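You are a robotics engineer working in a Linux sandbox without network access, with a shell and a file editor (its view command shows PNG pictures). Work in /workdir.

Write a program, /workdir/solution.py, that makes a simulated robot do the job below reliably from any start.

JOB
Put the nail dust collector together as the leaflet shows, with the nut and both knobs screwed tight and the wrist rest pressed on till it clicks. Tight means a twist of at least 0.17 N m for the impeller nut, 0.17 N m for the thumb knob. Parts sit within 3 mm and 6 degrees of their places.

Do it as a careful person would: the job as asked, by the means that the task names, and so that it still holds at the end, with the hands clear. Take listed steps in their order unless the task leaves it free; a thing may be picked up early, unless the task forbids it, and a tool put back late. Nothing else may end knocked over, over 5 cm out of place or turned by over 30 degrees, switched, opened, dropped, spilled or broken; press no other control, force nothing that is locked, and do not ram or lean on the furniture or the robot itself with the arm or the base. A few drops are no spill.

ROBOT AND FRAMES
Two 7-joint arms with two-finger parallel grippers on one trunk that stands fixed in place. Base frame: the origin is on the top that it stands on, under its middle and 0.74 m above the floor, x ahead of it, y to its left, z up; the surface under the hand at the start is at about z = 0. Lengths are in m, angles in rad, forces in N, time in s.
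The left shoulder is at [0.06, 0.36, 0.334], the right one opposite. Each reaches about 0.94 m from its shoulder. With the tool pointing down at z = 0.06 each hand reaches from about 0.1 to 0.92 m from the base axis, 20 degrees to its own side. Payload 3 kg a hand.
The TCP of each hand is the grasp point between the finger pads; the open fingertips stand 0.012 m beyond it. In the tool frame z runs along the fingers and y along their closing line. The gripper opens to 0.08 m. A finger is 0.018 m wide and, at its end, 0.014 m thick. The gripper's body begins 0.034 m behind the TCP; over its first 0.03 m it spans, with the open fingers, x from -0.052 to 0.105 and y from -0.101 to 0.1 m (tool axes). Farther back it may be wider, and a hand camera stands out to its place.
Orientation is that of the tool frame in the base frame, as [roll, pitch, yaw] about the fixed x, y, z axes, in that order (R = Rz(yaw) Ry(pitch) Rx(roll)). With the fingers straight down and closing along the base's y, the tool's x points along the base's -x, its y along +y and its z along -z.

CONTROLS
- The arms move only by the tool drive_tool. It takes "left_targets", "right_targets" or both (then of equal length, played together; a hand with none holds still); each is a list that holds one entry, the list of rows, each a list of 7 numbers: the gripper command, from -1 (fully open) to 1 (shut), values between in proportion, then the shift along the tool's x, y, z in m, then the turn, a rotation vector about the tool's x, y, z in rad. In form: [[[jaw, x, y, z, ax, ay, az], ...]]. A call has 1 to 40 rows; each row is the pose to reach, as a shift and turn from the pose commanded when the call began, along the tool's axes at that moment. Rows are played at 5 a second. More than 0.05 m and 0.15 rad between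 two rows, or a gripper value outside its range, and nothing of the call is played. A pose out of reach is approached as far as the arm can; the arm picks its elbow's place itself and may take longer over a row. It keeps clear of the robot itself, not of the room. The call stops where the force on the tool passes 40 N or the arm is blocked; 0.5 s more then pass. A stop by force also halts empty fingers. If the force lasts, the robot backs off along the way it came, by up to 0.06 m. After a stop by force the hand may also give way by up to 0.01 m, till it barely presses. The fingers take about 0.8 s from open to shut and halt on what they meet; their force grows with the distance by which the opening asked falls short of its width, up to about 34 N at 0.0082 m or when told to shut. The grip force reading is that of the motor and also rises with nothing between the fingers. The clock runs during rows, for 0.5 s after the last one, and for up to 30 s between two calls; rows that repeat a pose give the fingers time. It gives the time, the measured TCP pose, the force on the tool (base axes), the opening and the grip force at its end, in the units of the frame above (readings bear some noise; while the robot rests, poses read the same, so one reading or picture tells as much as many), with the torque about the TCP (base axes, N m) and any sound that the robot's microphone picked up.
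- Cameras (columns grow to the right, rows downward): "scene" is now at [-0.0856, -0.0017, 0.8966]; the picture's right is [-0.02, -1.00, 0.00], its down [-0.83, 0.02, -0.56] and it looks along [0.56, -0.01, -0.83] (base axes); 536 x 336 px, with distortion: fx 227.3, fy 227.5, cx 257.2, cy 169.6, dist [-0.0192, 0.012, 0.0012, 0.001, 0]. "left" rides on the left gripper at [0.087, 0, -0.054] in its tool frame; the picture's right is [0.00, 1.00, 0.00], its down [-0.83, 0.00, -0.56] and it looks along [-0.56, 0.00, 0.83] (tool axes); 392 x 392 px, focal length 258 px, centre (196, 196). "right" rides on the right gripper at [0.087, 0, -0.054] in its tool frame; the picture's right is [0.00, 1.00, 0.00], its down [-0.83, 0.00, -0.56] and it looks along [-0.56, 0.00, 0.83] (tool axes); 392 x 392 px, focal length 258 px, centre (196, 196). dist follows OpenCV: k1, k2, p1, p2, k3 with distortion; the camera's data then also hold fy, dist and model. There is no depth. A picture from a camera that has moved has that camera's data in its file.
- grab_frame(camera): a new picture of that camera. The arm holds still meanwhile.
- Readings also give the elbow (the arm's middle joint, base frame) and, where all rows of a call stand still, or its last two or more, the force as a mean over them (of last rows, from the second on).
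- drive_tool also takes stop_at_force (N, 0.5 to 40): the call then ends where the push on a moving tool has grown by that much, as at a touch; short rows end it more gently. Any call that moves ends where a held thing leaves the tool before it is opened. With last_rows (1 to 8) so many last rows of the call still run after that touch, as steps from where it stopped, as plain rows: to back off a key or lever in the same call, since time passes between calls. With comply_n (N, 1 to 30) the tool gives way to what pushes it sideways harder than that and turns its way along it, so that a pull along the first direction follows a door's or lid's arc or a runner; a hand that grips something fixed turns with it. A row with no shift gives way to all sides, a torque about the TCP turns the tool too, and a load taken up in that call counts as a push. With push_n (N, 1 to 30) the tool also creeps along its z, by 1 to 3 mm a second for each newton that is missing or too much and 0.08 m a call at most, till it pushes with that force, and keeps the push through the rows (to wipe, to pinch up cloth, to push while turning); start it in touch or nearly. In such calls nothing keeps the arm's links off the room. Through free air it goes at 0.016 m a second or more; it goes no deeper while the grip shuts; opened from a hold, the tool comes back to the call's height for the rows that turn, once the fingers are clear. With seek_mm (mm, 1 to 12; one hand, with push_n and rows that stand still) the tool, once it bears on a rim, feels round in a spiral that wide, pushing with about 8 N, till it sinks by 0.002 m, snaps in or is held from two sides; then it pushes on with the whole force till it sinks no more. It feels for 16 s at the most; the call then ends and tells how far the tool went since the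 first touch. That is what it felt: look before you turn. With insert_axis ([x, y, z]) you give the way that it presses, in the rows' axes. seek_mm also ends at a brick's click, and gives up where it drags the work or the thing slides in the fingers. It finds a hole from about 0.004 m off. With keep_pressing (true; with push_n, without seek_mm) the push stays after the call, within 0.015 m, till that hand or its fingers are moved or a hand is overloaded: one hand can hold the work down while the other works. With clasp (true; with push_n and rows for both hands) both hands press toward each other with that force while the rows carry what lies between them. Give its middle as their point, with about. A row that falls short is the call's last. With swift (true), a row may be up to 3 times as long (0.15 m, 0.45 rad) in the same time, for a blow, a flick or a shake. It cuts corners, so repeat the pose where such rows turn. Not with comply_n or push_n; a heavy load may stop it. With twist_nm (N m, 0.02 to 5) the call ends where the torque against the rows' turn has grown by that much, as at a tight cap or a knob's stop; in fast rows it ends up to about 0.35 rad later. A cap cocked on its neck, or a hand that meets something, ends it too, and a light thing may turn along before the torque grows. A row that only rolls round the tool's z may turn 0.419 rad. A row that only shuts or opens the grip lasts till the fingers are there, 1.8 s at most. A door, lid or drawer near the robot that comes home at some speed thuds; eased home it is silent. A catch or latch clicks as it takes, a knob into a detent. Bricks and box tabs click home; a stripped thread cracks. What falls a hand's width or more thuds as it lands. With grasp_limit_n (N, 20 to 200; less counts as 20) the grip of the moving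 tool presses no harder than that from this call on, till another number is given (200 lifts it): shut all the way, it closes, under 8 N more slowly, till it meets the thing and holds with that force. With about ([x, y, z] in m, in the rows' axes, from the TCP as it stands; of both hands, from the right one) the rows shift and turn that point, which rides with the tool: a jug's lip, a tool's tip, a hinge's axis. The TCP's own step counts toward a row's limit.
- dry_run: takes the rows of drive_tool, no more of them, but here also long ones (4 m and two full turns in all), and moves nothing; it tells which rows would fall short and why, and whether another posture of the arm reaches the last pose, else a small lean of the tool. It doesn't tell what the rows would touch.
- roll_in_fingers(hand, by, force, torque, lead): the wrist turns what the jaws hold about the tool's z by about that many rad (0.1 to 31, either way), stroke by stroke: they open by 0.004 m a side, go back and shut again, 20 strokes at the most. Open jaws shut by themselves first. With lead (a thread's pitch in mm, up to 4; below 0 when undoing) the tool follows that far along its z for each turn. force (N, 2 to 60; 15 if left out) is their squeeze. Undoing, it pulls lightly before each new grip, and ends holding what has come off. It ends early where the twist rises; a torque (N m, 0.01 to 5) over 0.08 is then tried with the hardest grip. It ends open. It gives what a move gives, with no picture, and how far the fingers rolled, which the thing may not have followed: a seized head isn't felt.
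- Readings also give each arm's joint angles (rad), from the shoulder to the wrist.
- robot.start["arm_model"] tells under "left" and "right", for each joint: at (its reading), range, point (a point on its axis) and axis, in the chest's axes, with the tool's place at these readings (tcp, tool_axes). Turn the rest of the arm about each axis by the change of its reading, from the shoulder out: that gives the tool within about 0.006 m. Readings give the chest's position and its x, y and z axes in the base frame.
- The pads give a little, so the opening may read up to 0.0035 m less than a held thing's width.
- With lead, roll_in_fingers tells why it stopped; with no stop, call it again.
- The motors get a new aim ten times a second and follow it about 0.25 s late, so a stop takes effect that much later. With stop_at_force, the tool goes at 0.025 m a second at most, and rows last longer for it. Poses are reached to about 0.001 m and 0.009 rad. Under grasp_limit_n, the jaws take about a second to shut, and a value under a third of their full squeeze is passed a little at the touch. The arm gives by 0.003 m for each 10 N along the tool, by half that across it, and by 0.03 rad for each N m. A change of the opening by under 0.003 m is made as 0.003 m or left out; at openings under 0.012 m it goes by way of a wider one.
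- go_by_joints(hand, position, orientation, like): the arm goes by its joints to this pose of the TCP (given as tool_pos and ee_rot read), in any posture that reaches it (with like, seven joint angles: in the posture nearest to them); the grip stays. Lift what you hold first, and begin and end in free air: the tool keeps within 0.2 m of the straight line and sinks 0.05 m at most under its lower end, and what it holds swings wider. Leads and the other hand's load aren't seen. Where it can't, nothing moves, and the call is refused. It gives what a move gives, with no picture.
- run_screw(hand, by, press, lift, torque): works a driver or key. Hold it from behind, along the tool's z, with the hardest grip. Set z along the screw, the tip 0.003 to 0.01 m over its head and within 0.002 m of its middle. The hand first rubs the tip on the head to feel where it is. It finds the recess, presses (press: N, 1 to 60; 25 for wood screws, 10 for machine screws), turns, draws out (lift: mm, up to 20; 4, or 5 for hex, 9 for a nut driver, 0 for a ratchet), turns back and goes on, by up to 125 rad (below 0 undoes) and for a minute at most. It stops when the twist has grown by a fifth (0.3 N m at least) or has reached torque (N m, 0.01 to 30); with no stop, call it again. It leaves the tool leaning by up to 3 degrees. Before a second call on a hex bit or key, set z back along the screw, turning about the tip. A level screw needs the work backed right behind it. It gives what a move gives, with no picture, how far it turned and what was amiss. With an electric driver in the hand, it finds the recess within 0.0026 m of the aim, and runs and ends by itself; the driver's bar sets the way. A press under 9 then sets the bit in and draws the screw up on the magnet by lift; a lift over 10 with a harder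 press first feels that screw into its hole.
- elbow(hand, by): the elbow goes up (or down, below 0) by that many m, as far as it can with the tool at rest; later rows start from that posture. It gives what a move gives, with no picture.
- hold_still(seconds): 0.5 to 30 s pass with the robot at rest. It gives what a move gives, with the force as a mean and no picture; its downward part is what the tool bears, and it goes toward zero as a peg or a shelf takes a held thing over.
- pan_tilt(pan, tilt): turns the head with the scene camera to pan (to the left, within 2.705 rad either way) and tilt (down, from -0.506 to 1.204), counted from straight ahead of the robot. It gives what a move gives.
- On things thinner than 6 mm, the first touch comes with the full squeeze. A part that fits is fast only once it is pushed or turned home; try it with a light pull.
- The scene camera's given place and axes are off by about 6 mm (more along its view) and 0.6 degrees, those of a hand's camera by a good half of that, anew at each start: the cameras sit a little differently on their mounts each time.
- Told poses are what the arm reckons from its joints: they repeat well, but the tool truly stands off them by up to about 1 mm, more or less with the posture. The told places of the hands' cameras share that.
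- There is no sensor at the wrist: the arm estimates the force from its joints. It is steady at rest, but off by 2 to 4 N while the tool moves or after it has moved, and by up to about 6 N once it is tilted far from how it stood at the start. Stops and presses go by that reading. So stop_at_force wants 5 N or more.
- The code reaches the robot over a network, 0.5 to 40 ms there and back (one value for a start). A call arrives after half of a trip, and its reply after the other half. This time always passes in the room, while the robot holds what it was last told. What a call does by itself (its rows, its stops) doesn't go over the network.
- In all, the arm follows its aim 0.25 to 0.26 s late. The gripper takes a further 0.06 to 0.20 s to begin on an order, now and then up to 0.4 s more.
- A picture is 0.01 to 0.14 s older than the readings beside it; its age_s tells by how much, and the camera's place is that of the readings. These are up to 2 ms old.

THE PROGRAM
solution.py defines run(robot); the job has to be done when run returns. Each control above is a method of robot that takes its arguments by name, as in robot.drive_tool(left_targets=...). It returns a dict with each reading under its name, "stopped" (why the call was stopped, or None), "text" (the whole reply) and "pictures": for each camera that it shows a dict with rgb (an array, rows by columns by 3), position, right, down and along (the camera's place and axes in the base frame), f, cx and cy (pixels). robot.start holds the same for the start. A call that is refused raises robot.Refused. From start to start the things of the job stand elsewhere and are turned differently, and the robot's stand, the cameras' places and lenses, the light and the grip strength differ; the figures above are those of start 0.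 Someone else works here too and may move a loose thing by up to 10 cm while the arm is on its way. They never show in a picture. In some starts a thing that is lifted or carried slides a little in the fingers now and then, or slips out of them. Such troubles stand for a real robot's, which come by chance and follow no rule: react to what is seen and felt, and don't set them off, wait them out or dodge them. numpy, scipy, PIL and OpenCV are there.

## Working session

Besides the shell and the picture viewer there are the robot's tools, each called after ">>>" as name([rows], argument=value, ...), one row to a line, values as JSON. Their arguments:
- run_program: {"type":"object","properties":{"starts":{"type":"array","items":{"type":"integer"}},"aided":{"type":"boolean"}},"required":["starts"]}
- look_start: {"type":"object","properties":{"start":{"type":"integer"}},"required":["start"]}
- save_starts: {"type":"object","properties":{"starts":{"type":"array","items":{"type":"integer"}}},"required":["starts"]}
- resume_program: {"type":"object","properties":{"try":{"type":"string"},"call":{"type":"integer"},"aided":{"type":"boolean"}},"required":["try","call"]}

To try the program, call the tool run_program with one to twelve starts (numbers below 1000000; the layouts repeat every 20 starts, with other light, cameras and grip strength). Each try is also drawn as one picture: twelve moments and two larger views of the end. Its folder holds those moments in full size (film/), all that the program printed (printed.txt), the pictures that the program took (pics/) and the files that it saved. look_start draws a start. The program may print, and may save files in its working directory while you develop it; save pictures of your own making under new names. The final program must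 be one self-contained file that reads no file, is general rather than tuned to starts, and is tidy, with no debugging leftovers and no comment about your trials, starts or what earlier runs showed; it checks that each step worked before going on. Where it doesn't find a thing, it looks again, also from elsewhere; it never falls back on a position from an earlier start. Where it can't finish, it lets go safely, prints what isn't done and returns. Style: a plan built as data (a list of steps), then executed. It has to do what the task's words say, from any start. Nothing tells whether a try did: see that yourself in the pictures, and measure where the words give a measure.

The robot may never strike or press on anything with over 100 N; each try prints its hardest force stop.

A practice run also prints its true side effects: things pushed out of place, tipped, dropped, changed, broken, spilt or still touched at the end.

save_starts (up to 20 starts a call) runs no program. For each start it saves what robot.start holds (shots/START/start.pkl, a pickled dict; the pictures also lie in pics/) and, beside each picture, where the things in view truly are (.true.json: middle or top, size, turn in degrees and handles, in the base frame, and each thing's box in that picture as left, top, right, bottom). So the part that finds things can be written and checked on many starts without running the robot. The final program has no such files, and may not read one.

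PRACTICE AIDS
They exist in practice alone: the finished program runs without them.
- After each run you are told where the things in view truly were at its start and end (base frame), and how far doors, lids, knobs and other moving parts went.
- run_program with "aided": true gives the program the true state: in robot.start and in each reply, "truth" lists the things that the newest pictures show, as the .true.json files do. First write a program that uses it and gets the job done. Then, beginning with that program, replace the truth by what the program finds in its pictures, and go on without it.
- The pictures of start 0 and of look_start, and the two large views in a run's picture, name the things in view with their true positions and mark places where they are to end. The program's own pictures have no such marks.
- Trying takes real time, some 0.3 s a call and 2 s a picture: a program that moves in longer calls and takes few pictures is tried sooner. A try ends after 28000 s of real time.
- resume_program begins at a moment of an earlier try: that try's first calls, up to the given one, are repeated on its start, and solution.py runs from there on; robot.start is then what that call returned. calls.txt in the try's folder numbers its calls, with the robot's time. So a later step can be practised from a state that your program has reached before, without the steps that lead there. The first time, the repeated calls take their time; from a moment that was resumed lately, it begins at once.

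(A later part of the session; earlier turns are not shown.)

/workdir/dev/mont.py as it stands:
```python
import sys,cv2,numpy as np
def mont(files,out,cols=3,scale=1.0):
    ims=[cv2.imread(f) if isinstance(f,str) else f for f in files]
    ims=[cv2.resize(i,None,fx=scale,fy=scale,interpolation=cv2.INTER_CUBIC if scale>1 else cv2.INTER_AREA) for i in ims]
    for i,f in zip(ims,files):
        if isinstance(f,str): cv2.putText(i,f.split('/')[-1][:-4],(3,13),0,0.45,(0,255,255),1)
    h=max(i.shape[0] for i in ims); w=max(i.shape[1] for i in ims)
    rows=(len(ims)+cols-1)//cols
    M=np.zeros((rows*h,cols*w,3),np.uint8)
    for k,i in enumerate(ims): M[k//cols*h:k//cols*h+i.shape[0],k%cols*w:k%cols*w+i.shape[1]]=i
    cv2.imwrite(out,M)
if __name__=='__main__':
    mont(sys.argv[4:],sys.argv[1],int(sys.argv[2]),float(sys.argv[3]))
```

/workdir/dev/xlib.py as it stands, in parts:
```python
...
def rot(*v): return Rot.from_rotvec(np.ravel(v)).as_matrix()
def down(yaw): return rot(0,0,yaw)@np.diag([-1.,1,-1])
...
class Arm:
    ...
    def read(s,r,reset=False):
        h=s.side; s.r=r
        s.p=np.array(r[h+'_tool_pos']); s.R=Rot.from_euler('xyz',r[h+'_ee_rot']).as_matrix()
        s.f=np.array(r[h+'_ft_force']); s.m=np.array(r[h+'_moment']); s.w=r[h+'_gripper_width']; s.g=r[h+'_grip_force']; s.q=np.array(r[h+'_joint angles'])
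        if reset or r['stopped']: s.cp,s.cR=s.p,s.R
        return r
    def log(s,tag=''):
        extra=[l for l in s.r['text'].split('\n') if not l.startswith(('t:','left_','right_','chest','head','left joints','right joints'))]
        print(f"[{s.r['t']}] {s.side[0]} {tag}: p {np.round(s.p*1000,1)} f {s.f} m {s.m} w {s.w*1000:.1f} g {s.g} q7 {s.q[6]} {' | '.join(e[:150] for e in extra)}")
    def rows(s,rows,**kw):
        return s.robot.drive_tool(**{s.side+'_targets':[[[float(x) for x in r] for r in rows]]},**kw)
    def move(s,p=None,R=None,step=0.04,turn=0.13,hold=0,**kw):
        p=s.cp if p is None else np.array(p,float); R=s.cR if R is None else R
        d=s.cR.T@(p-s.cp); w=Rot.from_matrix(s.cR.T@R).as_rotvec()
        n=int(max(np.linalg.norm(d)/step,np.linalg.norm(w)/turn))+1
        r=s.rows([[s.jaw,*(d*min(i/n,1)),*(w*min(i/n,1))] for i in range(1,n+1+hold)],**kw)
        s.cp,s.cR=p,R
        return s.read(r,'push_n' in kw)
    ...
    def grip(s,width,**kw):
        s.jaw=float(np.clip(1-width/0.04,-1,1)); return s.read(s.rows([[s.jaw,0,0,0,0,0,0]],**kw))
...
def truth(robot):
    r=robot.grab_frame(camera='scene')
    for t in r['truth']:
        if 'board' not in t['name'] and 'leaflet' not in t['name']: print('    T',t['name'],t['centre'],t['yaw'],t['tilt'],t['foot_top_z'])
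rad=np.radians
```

```bash
cd /workdir; R=$(ls -d runs/* | tail -1); grep -vE "^(left_|right_|chest|head)" $R/printed.txt | awk '!/^    T/ || !seen[$0]++' | cut -c1-420; python3 dev/mont.py pics/b.png 6 0.8 $(ls $R/pics/*{right,left}.png | grep -v 000_ | sort | tail -24)
```

```text
[162.7] r start: p [513.  -75.5  54.1] f [ 0.4  0.3 -0.3] m [ 0.05 -0.12  0.09] w 38.2 g 0.0 q7 0.469 
[232.2] r roll: p [512.4 -75.1  52.2] f [ 0.2  0.7 -0.3] m [ 0.15  0.03 -0.01] w 38.5 g 0.2 q7 0.037 fingers rolled: 14.556 | strokes: 8 | stopped: the twist at the wrist rose to the torque asked for
t: 232.2
fingers rolled: 14.556
strokes: 8
stopped: the twist at the wrist rose to the torque asked for
    T collector housing [0.535, -0.077, 0.038] 86.0 0 [0.0, 0.075]
    T fan impeller [0.514, -0.076, 0.026] -157.0 0 [0.016, 0.036]
    T pleated filter [0.454, 0.323, 0.021] -50.0 0 [0.006, 0.035]
    T top grille [0.637, 0.274, 0.021] 89.0 0 [0.006, 0.036]
    T impeller nut [0.513, -0.075, 0.043] 13.0 0 [0.036, 0.051]
    T thumb knob [0.401, -0.216, 0.014] -3.0 180 [0.0, 0.027]
    T thumb knob [0.427, -0.367, 0.02] -9.0 0 [0.006, 0.033]
    T wrist rest [0.621, -0.418, 0.017] -73.0 0 [0.006, 0.028]
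[233.3] r grip: p [512.4 -75.1  52.2] f [ 0.1  0.2 -0.2] m [ 0.06 -0.07 -0.05] w 23.4 g 33.9 q7 0.035 
[234.4] r twist 0.03: p [512.4 -75.1  52.2] f [ 1.5  0.7 -0.6] m [0.26 0.19 0.32] w 23.4 g 34.2 q7 0.049 
   turned [-0.0015  0.0023  0.021 ]
[235.1] r back: p [512.5 -75.1  52.2] f [ 0.5 -0.6 -0.6] m [ 0.33  0.01 -0.09] w 23.4 g 33.7 q7 0.04 
    T impeller nut [0.513, -0.075, 0.043] 11.0 0 [0.036, 0.051]
[247.4] l filter top: p [453.8 322.9  34.4] f [-1.9 -0.9  6.7] m [-0.06  0.11 -0.18] w 30.2 g 0.0 q7 -0.967 stopped in row 14 (left hand): the force on the tool changed by as much as was asked; the commanded pose now lies on the row's line, as far along as t
[249.2] l gripped: p [454.7 322.9  35.3] f [-0.6 -1.2  0.2] m [-0.01 -0.05 -0.16] w 5.0 g 33.9 q7 -0.963 
[255.7] l over: p [513.2 -75.1  96.2] f [-0.4 -1.   0.9] m [ 0.05 -0.13 -0.03] w 5.0 g 34.2 q7 -0.85 
[258.2] l down zg 29.3: p [513.6 -75.3  83.3] f [ 0.6 -0.3  2.2] m [-0.02  0.02 -0.12] w 5.0 g 34.6 q7 -0.845 stopped in row 10 (left hand): the force on the tool changed by as much as was asked; the commanded pose now lies on the row's line, as far along as t
    T pleated filter [0.514, -0.075, 0.069] -94.0 0 [0.054, 0.083]
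    T impeller nut [0.513, -0.075, 0.043] 12.0 0 [0.036, 0.051]
[272.8] l grille top: p [637.9 274.2  33.4] f [-0.4 -2.1  0.9] m [ 0.04  0.06 -0.11] w 35.3 g 0.0 q7 -1.508 stopped in row 14 (left hand): the force on the tool changed by as much as was asked; the commanded pose now lies on the row's line, as far along as t
[274.6] l gripped: p [637.7 274.1  34.8] f [ 0.4 -1.4  0. ] m [ 0.02  0.11 -0.12] w 18.7 g 34.1 q7 -1.508 
[282.0] l over: p [512.7 -75.8 114. ] f [ 1.1 -2.6 -0.2] m [ 0.11  0.01 -0.16] w 18.7 g 34.2 q7 -0.827 
[285.7] l down zg 28.8: p [513.5 -75.2  88.8] f [ 0.  -1.4  1.9] m [-0.11  0.01  0.03] w 18.7 g 34.5 q7 -0.829 stopped in row 16 (left hand): the force on the tool changed by as much as was asked; the commanded pose now lies on the row's line, as far along as t
    T top grille [0.514, -0.076, 0.075] 86.0 0 [0.06, 0.09]
[296.5] r at knob: p [ 426.5 -366.6   33.1] f [0.5 1.3 0.9] m [-0.13 -0.01  0.1 ] w 40.3 g 0.1 q7 -0.246 
[297.6] r gripped: p [ 426.5 -366.6   33.1] f [0.5 1.3 1.4] m [-0.13 -0.01  0.09] w 23.4 g 33.6 q7 -0.246 
[303.4] r over stud: p [ 507.9 -152.9  107.6] f [-0.1  0.3  1.7] m [-0.07 -0.23  0.19] w 23.4 g 33.8 q7 0.398 
[305.1] r down; zg 27.1: p [ 508.1 -152.4  101.7] f [ 0.  -0.1  1.3] m [ 0.   -0.15  0.2 ] w 23.4 g 33.7 q7 0.396 stopped in row 6 (right hand): the force on the tool changed by as much as was asked; the commanded pose now lies on the row's line, as far along as t
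[310.4] r seek: p [ 507.4 -152.2   97.2] f [0.  1.4 0.7] m [-0.13 -0.17  0.22] w 23.4 g 34.0 q7 0.391 the right tool went since the first touch: [-0.0007, 0.0, -0.0046] | stopped in row 2 (right hand): it sank and bears again, or is held from two sides; the commanded pose is now the measured one
    T thumb knob [0.508, -0.152, 0.083] -9.0 0 [0.07, 0.097]
[374.8] r roll: p [ 506.5 -153.2   94.5] f [ 0.9  1.8 -1.5] m [-0.12  0.07  0.08] w 37.4 g 0.0 q7 2.066 fingers rolled: 17.802 | strokes: 7
    T collector housing [0.534, -0.078, 0.038] 86.0 0 [0.0, 0.075]
    T pleated filter [0.513, -0.075, 0.069] -94.0 0 [0.054, 0.083]
    T top grille [0.513, -0.077, 0.075] 86.0 0 [0.06, 0.09]
    T thumb knob [0.507, -0.153, 0.081] 47.0 0 [0.067, 0.094]
[383.4] r gripped: p [ 621.9 -418.    28.3] f [ 0.2 -0.5  2.3] m [ 0.13 -0.1   0.23] w 33.1 g 34.0 q7 0.599 
[390.7] r over: p [606.9 -81.5  96.1] f [-0.2  0.4 -0.6] m [ 0.14 -0.05  0.02] w 0.0 g 26.3 q7 -1.216 
[393.4] r down zg 22.3: p [607.3 -81.7  76.5] f [ 0.5 -0.2  0.4] m [-0.07  0.04  0.17] w 0.0 g 26.5 q7 -1.227 
    T wrist rest [0.621, -0.416, 0.017] -72.0 0 [0.006, 0.028]
    T collector housing [0.533, -0.078, 0.038] 86.0 0 [0.0, 0.075]
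    T pleated filter [0.51, -0.075, 0.069] -94.0 0 [0.054, 0.083]
    T top grille [0.508, -0.078, 0.083] 87.0 5 [0.06, 0.106]
    T thumb knob [0.505, -0.153, 0.081] 47.0 0 [0.067, 0.094]
[400.3] r touch: p [606.7 -81.4  76.6] f [0.2 0.  0.4] m [ 0.06 -0.26 -0.04] w 0.0 g 19.4 q7 -1.218 
[402.4] r push 8: p [607.2 -80.9  72.2] f [-2.5 -0.4  7.9] m [-0.07 -0.14  0.03] w 0.0 g 19.7 q7 -1.222 
[404.5] r push 12: p [607.2 -80.9  72.2] f [-4.5 -1.4 12.4] m [-0.07 -0.11  0.04] w 0.0 g 20.0 q7 -1.222 
[406.6] r push 16: p [607.2 -80.9  72.2] f [-5.3 -1.9 14.5] m [-0.08 -0.11  0.06] w 0.0 g 19.8 q7 -1.22 
[408.8] r push 20: p [607.2 -80.9  72.2] f [-8.2 -3.6 20.9] m [-0.1  -0.07  0.06] w 0.0 g 19.9 q7 -1.22 
[410.9] r push 25: p [607.2 -80.9  72.2] f [-10.2  -4.6  25.6] m [-0.14 -0.02  0.06] w 0.0 g 20.1 q7 -1.22 
[413.0] r push 30: p [607.3 -80.9  72.2] f [-12.1  -5.4  29.9] m [-0.15  0.01  0.09] w 0.0 g 20.1 q7 -1.22 
    T thumb knob [0.506, -0.153, 0.081] 47.0 0 [0.067, 0.094]
```

View /workdir/pics/b.png

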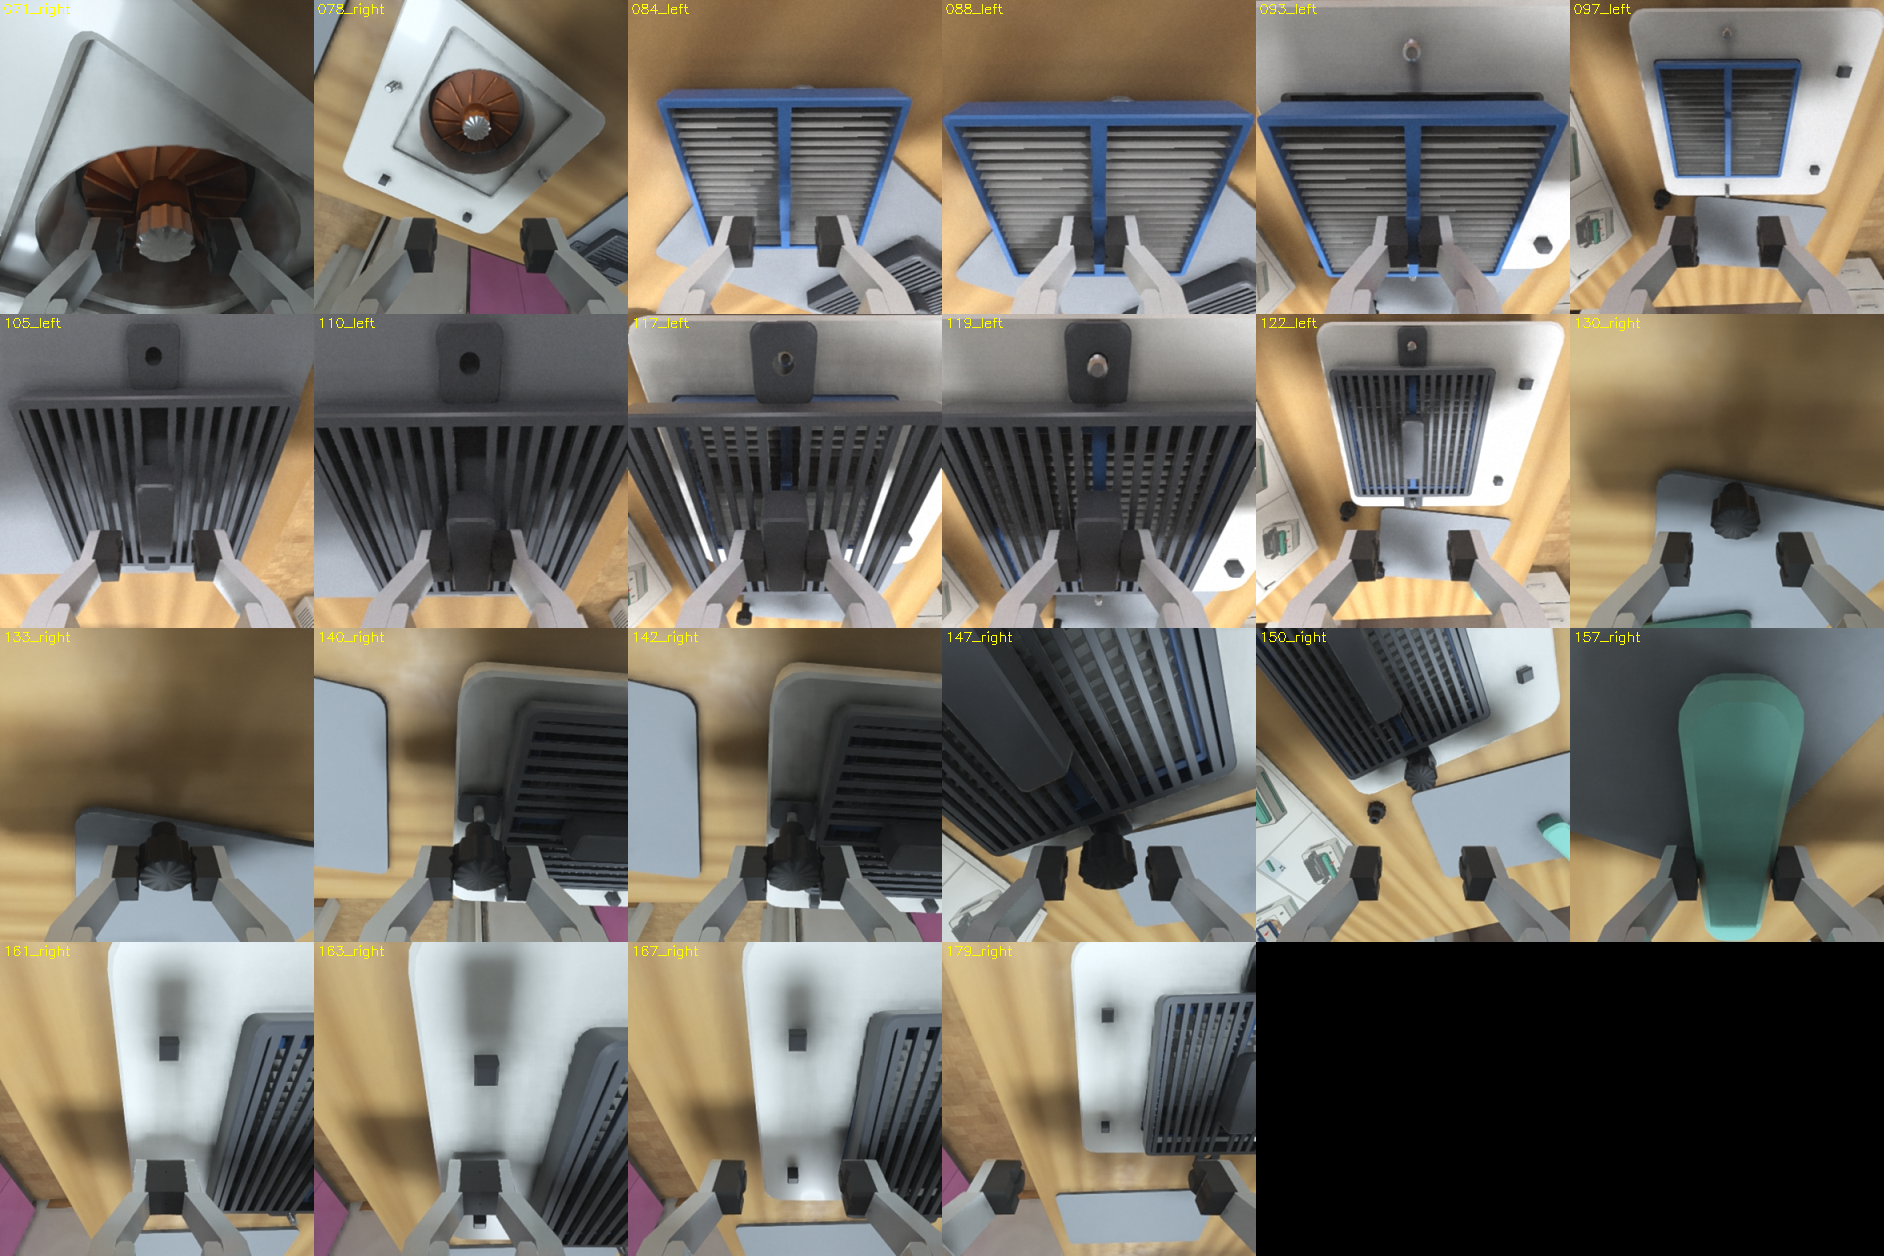

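```bash
cd /workdir && sed -n 34,42p runs/009_start0/calls.txt; cat > dev/x4.py <<'EOF'
H=np.array([0.5132,-0.0753,0]); HY=rad(86.08)
def hp(x,y,z): return H+rot(0,0,HY)@np.array([x,y,z])
def spin(R,a,dz=0,rate=0.41,**kw):
    n=int(np.ceil(abs(a)/rate)); q0=R.q[6]
    r=R.rows([[R.jaw,0,0,dz*i/n,0,0,a*i/n] for i in range(1,n+1)],**kw)
    R.cp,R.cR=R.cp+R.cR[:,2]*dz,R.cR@rot(0,0,a); R.read(r)
    return R.q[6]-q0
def run(robot):
    robot.start=robot.hold_still(seconds=0.5)
    L,R=Arm(robot,'left'),Arm(robot,'right')
    R.log('start')
    R.read(R.rows([[1,0,0,0,0,0,0]]*2,push_n=5,seek_mm=3),True); R.log('seek')
    R.move(R=down(0)); R.grip(0.032); R.log('open')
    tot=0
    for k in range(10):
        a=spin(R,-3.3-R.q[6]); R.log('back %.2f'%a)
        R.grip(0,grasp_limit_n=20); R.log('shut')
        try: a=spin(R,5.0,dz=0.0008,twist_nm=0.15)
        except robot.Refused as e:
            print(e); a=spin(R,5.0,twist_nm=0.15)
        tot+=a; R.log('turn %.2f tot %.2f'%(a,tot))
        if R.r['stopped'] and tot>20: break
        R.grip(0.032); R.log('open')
    truth(robot)
    R.grip(0.032); R.log('open'); spin(R,-1.0); R.grip(0,grasp_limit_n=200); R.log('shut')
    for k in range(16):
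        spin(R,0.02 if k<8 else 0.06); R.log('step')
        if k%4==3: truth(robot)
EOF
cat dev/xlib.py dev/x4.py > solution.py
```

```text
34 41.0 s drive_tool
35 41.9 s drive_tool
36 42.8 s drive_tool
37 43.8 s drive_tool
38 43.8 s grab_frame
39 45.3 s drive_tool
40 45.3 s grab_frame
41 46.3 s hold_still
42 74.0 s roll_in_fingers
```

>>> resume_program(try="009_start0", call=41, aided=true)

```text
start 0: the program ran to its end; ended at 148 s after 67 calls; force stops 0; side effects: fan impeller is still touched; fan nut is still touched; picture: runs/011_start0/film.png
truly, at the start (base frame, m): collector housing middle [0.535, -0.077, 0.038], turned 86.0 degrees; fan impeller middle [0.518, -0.349, 0.016], turned -97.0 degrees; pleated filter middle [0.454, 0.323, 0.021], turned -50.0 degrees; top grille middle [0.637, 0.274, 0.021], turned 89.0 degrees; impeller nut middle [0.62, -0.211, 0.008], turned -149.0 degrees; thumb knob middle [0.401, -0.216, 0.014], turned -3.0 degrees; thumb knob middle [0.427, -0.367, 0.02], turned -9.0 degrees; wrist rest middle [0.621, -0.418, 0.017], turned -73.0 degrees; impeller board middle [0.541, -0.337, 0.003], turned 78.0 degrees; dust collector leaflet middle [0.238, -0.096, 0.133], turned 86.0 degrees; filter board middle [0.564, 0.275, 0.003], turned 89.0 degrees
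truly, at the end (base frame, m): collector housing middle [0.531, -0.078, 0.038], turned 87.0 degrees; fan impeller middle [0.508, -0.077, 0.026], turned 171.0 degrees; pleated filter middle [0.454, 0.323, 0.021], turned -50.0 degrees; top grille middle [0.637, 0.274, 0.021], turned 89.0 degrees; impeller nut middle [0.509, -0.077, 0.045], turned -6.0 degrees; thumb knob middle [0.401, -0.216, 0.014], turned -3.0 degrees; thumb knob middle [0.427, -0.367, 0.02], turned -9.0 degrees; wrist rest middle [0.621, -0.418, 0.017], turned -73.0 degrees; impeller board middle [0.541, -0.337, 0.003], turned 78.0 degrees; dust collector leaflet middle [0.238, -0.096, 0.133], turned 86.0 degrees; filter board middle [0.564, 0.275, 0.003], turned 89.0 degrees
[-0.32  0.   -0.1 ] w 23.8 g 34.7 q7 -2.625 
[142.3] r step: p [509.5 -76.2  48.2] f [-0.2  0.9 -0.2] m [-0.41 -0.16 -0.08] w 23.8 g 34.0 q7 -2.616 
    T collector housing [0.531, -0.078, 0.038] 87.0 0 [0.0, 0.075]
    T fan impeller [0.509, -0.077, 0.026] -176.0 0 [0.016, 0.036]
    T pleated filter [0.454, 0.323, 0.021] -50.0 0 [0.006, 0.035]
    T top grille [0.637, 0.274, 0.021] 89.0 0 [0.006, 0.036]
    T impeller nut [0.509, -0.077, 0.045] 22.0 0 [0.038, 0.053]
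    T thumb knob [0.401, -0.216, 0.014] -3.0 180 [0.0, 0.027]
    T thumb knob [0.427, -0.367, 0.02] -9.0 0 [0.006, 0.033]
    T wrist rest [0.621, -0.418, 0.017] -73.0 0 [0.006, 0.028]
[143.1] r step: p [509.5 -76.3  48.2] f [ 0.5 -0.2  0. ] m [-0.3  -0.16 -0.02] w 23.8 g 33.6 q7 -2.557 
[143.8] r step: p [509.5 -76.3  48.2] f [ 0.6 -0.5 -0.4] m [-0.24 -0.09 -0.15] w 23.8 g 34.4 q7 -2.505 
[144.5] r step: p [509.6 -76.4  48.2] f [ 0.3  0.6 -0.2] m [-0.15 -0.04 -0.06] w 23.8 g 34.3 q7 -2.445 
[145.2] r step: p [509.6 -76.4  48.2] f [-0.2  0.2  0.2] m [-0.05 -0.06 -0.03] w 23.8 g 34.3 q7 -2.395 
    T collector housing [0.531, -0.078, 0.038] 87.0 0 [0.0, 0.075]
    T fan impeller [0.509, -0.076, 0.026] 177.0 0 [0.016, 0.036]
    T pleated filter [0.454, 0.323, 0.021] -50.0 0 [0.006, 0.035]
    T top grille [0.637, 0.274, 0.021] 89.0 0 [0.006, 0.036]
    T impeller nut [0.509, -0.077, 0.045] 8.0 0 [0.038, 0.053]
    T thumb knob [0.401, -0.216, 0.014] -3.0 180 [0.0, 0.027]
    T thumb knob [0.427, -0.367, 0.02] -9.0 0 [0.006, 0.033]
    T wrist rest [0.621, -0.418, 0.017] -73.0 0 [0.006, 0.028]
[145.9] r step: p [509.6 -76.5  48.2] f [0.8 0.5 1.8] m [-0.24 -0.01  0.14] w 23.8 g 34.3 q7 -2.342 
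[146.6] r step: p [509.6 -76.5  48.1] f [ 1.1  2.  -0.4] m [-0.42 -0.12  0.13] w 23.8 g 34.1 q7 -2.29 
[147.3] r step: p [509.6 -76.6  48.2] f [ 5.   3.3 -0.5] m [-0.53  0.18  0.11] w 23.8 g 33.5 q7 -2.236 
[148.2] r step: p [509.6 -76.6  48.2] f [3.3 1.8 0.2] m [-0.28  0.02  0.06] w 23.8 g 34.2 q7 -2.18 
    T collector housing [0.531, -0.078, 0.038] 87.0 0 [0.0, 0.075]
    T fan impeller [0.508, -0.077, 0.026] 171.0 0 [0.016, 0.036]
    T pleated filter [0.454, 0.323, 0.021] -50.0 0 [0.006, 0.035]
    T top grille [0.637, 0.274, 0.021] 89.0 0 [0.006, 0.036]
    T impeller nut [0.509, -0.077, 0.045] -6.0 0 [0.038, 0.053]
    T thumb knob [0.401, -0.216, 0.014] -3.0 180 [0.0, 0.027]
    T thumb knob [0.427, -0.367, 0.02] -9.0 0 [0.006, 0.033]
    T wrist rest [0.621, -0.418, 0.017] -73.0 0 [0.006, 0.028]
```

```bash
cd /workdir; R=$(ls -d runs/* | tail -1); grep -vE "^(left_|right_|chest|head)|T (pleated|top|thumb|wrist|fan)" $R/printed.txt | cut -c1-260 | head -48
```

```text
[47.3] r start: p [513.7 -74.6  61.2] f [ 0.3 -1.1  0.7] m [0.16 0.1  0.01] w 24.1 g 33.9 q7 0.696 
[64.6] r seek: p [510.3 -76.7  56.7] f [3.6 3.7 7.2] m [0.09 0.23 0.11] w 24.1 g 33.8 q7 0.712 the right tool went since the first touch: [-0.0028, -0.0017, -0.0001]
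[66.6] r open: p [510.2 -76.7  56.6] f [0.8 1.1 0.7] m [0.13 0.23 0.07] w 32.0 g 0.0 q7 0.7 
[69.1] r back -3.51: p [508.6 -77.8  52.5] f [-0.5  1.9  1. ] m [-0.34 -0.05 -0.08] w 32.0 g 0.1 q7 -2.815 
[70.2] r shut: p [509.  -78.   52.5] f [0.6 0.2 0.6] m [-0.26  0.09 -0.06] w 24.5 g 20.1 q7 -2.81 
[71.7] r turn 0.88 tot 0.88: p [508.4 -76.4  52.5] f [0.7 0.9 0.2] m [-0.08 -0.03  0.1 ] w 24.1 g 19.3 q7 -1.929 stopped in row 3 (right hand): the torque grew by the amount asked; the commanded pose is now the measured one
[73.0] r open: p [508.3 -76.4  52.4] f [0.2 0.2 0.2] m [-0.08 -0.07  0.08] w 32.0 g 0.0 q7 -1.929 
[74.3] r back -1.25: p [508.1 -75.9  52.2] f [ 0.   0.3 -0.3] m [ 0.04 -0.12 -0.07] w 32.0 g 0.1 q7 -3.18 
[75.7] r shut: p [509.5 -76.5  52.6] f [2.9 2.5 0.5] m [-0.26  0.04 -0.05] w 24.5 g 19.6 q7 -3.18 
[77.1] r turn 1.14 tot 2.02: p [509.1 -76.2  52.4] f [ 0.3 -0.1  0.7] m [-0.05  0.05  0.15] w 24.5 g 19.6 q7 -2.04 stopped in row 5 (right hand): the torque grew by the amount asked; the commanded pose is now the measured one
[78.0] r open: p [509.  -76.2  52.3] f [-0.9  1.3  0.1] m [-0.1  -0.06  0.07] w 31.7 g 0.0 q7 -2.049 
[79.3] r back -1.14: p [508.9 -76.3  52.6] f [-0.5 -0.2  0.1] m [-0.04  0.   -0.13] w 31.7 g 0.1 q7 -3.19 
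[80.4] r shut: p [509.2 -76.7  52.5] f [2.  0.5 0.1] m [-0.06  0.17 -0.15] w 23.4 g 19.8 q7 -3.18 
[81.4] r turn 0.34 tot 2.37: p [509.  -76.7  52.4] f [-1.4 -1.3  1. ] m [0.09 0.06 0.05] w 23.4 g 20.3 q7 -2.836 stopped in row 3 (right hand): the torque grew by the amount asked; the commanded pose is now the measured one
[82.8] r open: p [509.  -76.7  52.4] f [-0.7  0.5  0.6] m [0.04 0.09 0.03] w 32.4 g 0.0 q7 -2.845 
[83.8] r back -0.42: p [509.1 -76.5  52.8] f [-0.2  1.4 -0.6] m [-0.25 -0.11  0.07] w 32.4 g 0.1 q7 -3.267 
[84.9] r shut: p [509.2 -76.6  52.8] f [-0.9  1.  -1.1] m [-0.17 -0.19  0.02] w 24.5 g 19.7 q7 -3.262 
[89.6] r turn 4.35 tot 6.71: p [509.2 -76.7  51.6] f [-0.3  0.6  0.6] m [ 0.1   0.05 -0.05] w 24.5 g 20.0 q7 1.086 
[90.5] r open: p [509.2 -76.7  51.6] f [0.7 0.3 0.6] m [ 0.07  0.02 -0.05] w 32.4 g 0.0 q7 1.084 
[93.2] r back -3.79: p [509.  -76.7  51.7] f [0.2 1.  0.1] m [-0.23  0.06  0.17] w 32.4 g 0.0 q7 -2.702 
[94.5] r shut: p [509.  -76.6  51.7] f [-0.2  0.3 -0.3] m [-0.17  0.06  0.16] w 23.8 g 20.2 q7 -2.693 
[97.7] r turn 4.30 tot 11.01: p [509.1 -76.6  50.6] f [-0.8  2.   1. ] m [-0.16  0.01 -0.04] w 23.8 g 19.0 q7 1.606 
[98.6] r open: p [509.2 -76.7  50.6] f [0.1 0.6 0.7] m [-0.08  0.13  0.01] w 31.7 g 0.0 q7 1.606 
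[101.5] r back -4.21: p [508.7 -76.6  50.8] f [0.9 1.4 0.4] m [-0.02  0.   -0.08] w 31.7 g 0.0 q7 -2.608 
[102.6] r shut: p [508.8 -76.6  50.7] f [ 0.1  1.  -0.3] m [ 0.07 -0.07 -0.08] w 24.5 g 19.7 q7 -2.599 
[104.2] r turn 0.93 tot 11.94: p [508.8 -76.3  50.5] f [0.2 1.1 0.6] m [ 0.02  0.11 -0.02] w 24.5 g 19.9 q7 -1.667 stopped in row 4 (right hand): the torque grew by the amount asked; the commanded pose is now the measured one
[105.1] r open: p [508.8 -76.4  50.4] f [0.4 0.6 0.1] m [ 0.03  0.13 -0.01] w 32.4 g 0.0 q7 -1.667 
[106.4] r back -1.48: p [508.9 -76.4  50.5] f [-0.9  0.6 -0.3] m [-0.06 -0.03  0.06] w 32.4 g 0.0 q7 -3.147 
[107.5] r shut: p [508.9 -76.1  50.3] f [-0.1  0.9  0.3] m [-0.16  0.05  0.13] w 24.5 g 19.9 q7 -3.136 
[111.1] r turn 4.33 tot 16.27: p [508.8 -76.4  49.3] f [0.5 3.  0.5] m [-0.15  0.09  0.1 ] w 24.5 g 19.5 q7 1.189 
[112.0] r open: p [508.7 -76.4  50.2] f [ 0.8  1.1 -0.9] m [-0.09  0.03  0.02] w 31.7 g 0.2 q7 1.192 
[114.8] r back -3.86: p [509.  -76.3  50.3] f [-0.3  0.3 -0.9] m [-0.03 -0.04 -0.02] w 31.7 g 0.0 q7 -2.672 
[115.9] r shut: p [508.9 -76.2  50.2] f [-0.1  0.6  0.3] m [-0.08 -0.05 -0.01] w 23.8 g 19.9 q7 -2.663 
[118.3] r turn 2.07 tot 18.34: p [508.7 -76.6  49.7] f [-1.3  1.1  0.8] m [-0.2  -0.15  0.17] w 23.8 g 19.3 q7 -0.597 stopped in row 7 (right hand): the torque grew by the amount asked; the commanded pose is now the measured one
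[119.7] r open: p [508.7 -76.6  49.7] f [-0.9  0.9  0.6] m [-0.13 -0.13  0.16] w 31.7 g 0.1 q7 -0.597 
[121.7] r back -2.39: p [508.6 -76.6  49.9] f [ 1.2  0.7 -0.5] m [0.05 0.16 0.02] w 31.7 g 0.1 q7 -2.985 
[122.8] r shut: p [508.6 -76.6  49.8] f [ 0.6 -0.1 -0.2] m [0.24 0.13 0.04] w 24.5 g 19.3 q7 -2.978 
[127.1] r turn 4.30 tot 22.64: p [509.3 -76.8  48.8] f [0.3 0.6 0. ] m [ 0.02 -0.04  0.08] w 24.5 g 19.7 q7 1.323 
[128.0] r open: p [509.3 -76.8  48.7] f [ 0.8  0.4 -0.2] m [-0.03 -0.01  0.12] w 32.4 g 0.0 q7 1.323 
[130.9] r back -3.96: p [509.  -76.5  48.7] f [ 0.7  0.7 -0.8] m [-0.05  0.11  0.11] w 32.4 g 0.1 q7 -2.637 
[132.0] r shut: p [509.1 -76.4  48.7] f [ 0.6  0.8 -0.4] m [-0.11  0.18  0.05] w 24.5 g 20.1 q7 -2.639 
[133.2] r turn 0.77 tot 23.41: p [509.1 -76.6  48.6] f [ 0.  -0.2  0.8] m [-0.19  0.1   0.09] w 24.5 g 19.6 q7 -1.866 stopped in row 4 (right hand): the torque grew by the amount asked; the commanded pose is now the measured one
    T collector housing [0.531, -0.078, 0.038] 87.0 0 [0.0, 0.075]
    T impeller nut [0.509, -0.077, 0.045] 33.0 0 [0.038, 0.053]
[134.7] r open: p [509.  -76.6  48.5] f [ 0.7  0.6 -0.6] m [0.01 0.07 0.07] w 32.4 g 0.1 q7 -1.862 
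[136.7] r shut: p [509.4 -76.1  48.3] f [-0.2  1.2  1.7] m [-0.34 -0.05 -0.06] w 23.8 g 33.7 q7 -2.752 
[137.4] r step: p [509.4 -76.1  48.3] f [ 0.2  0.4 -0.4] m [-0.21 -0.01 -0.16] w 23.8 g 33.7 q7 -2.733 
[138.1] r step: p [509.5 -76.2  48.3] f [ 0.3  0.8 -0.4] m [-0.24 -0.15 -0.12] w 23.8 g 33.6 q7 -2.724 
```

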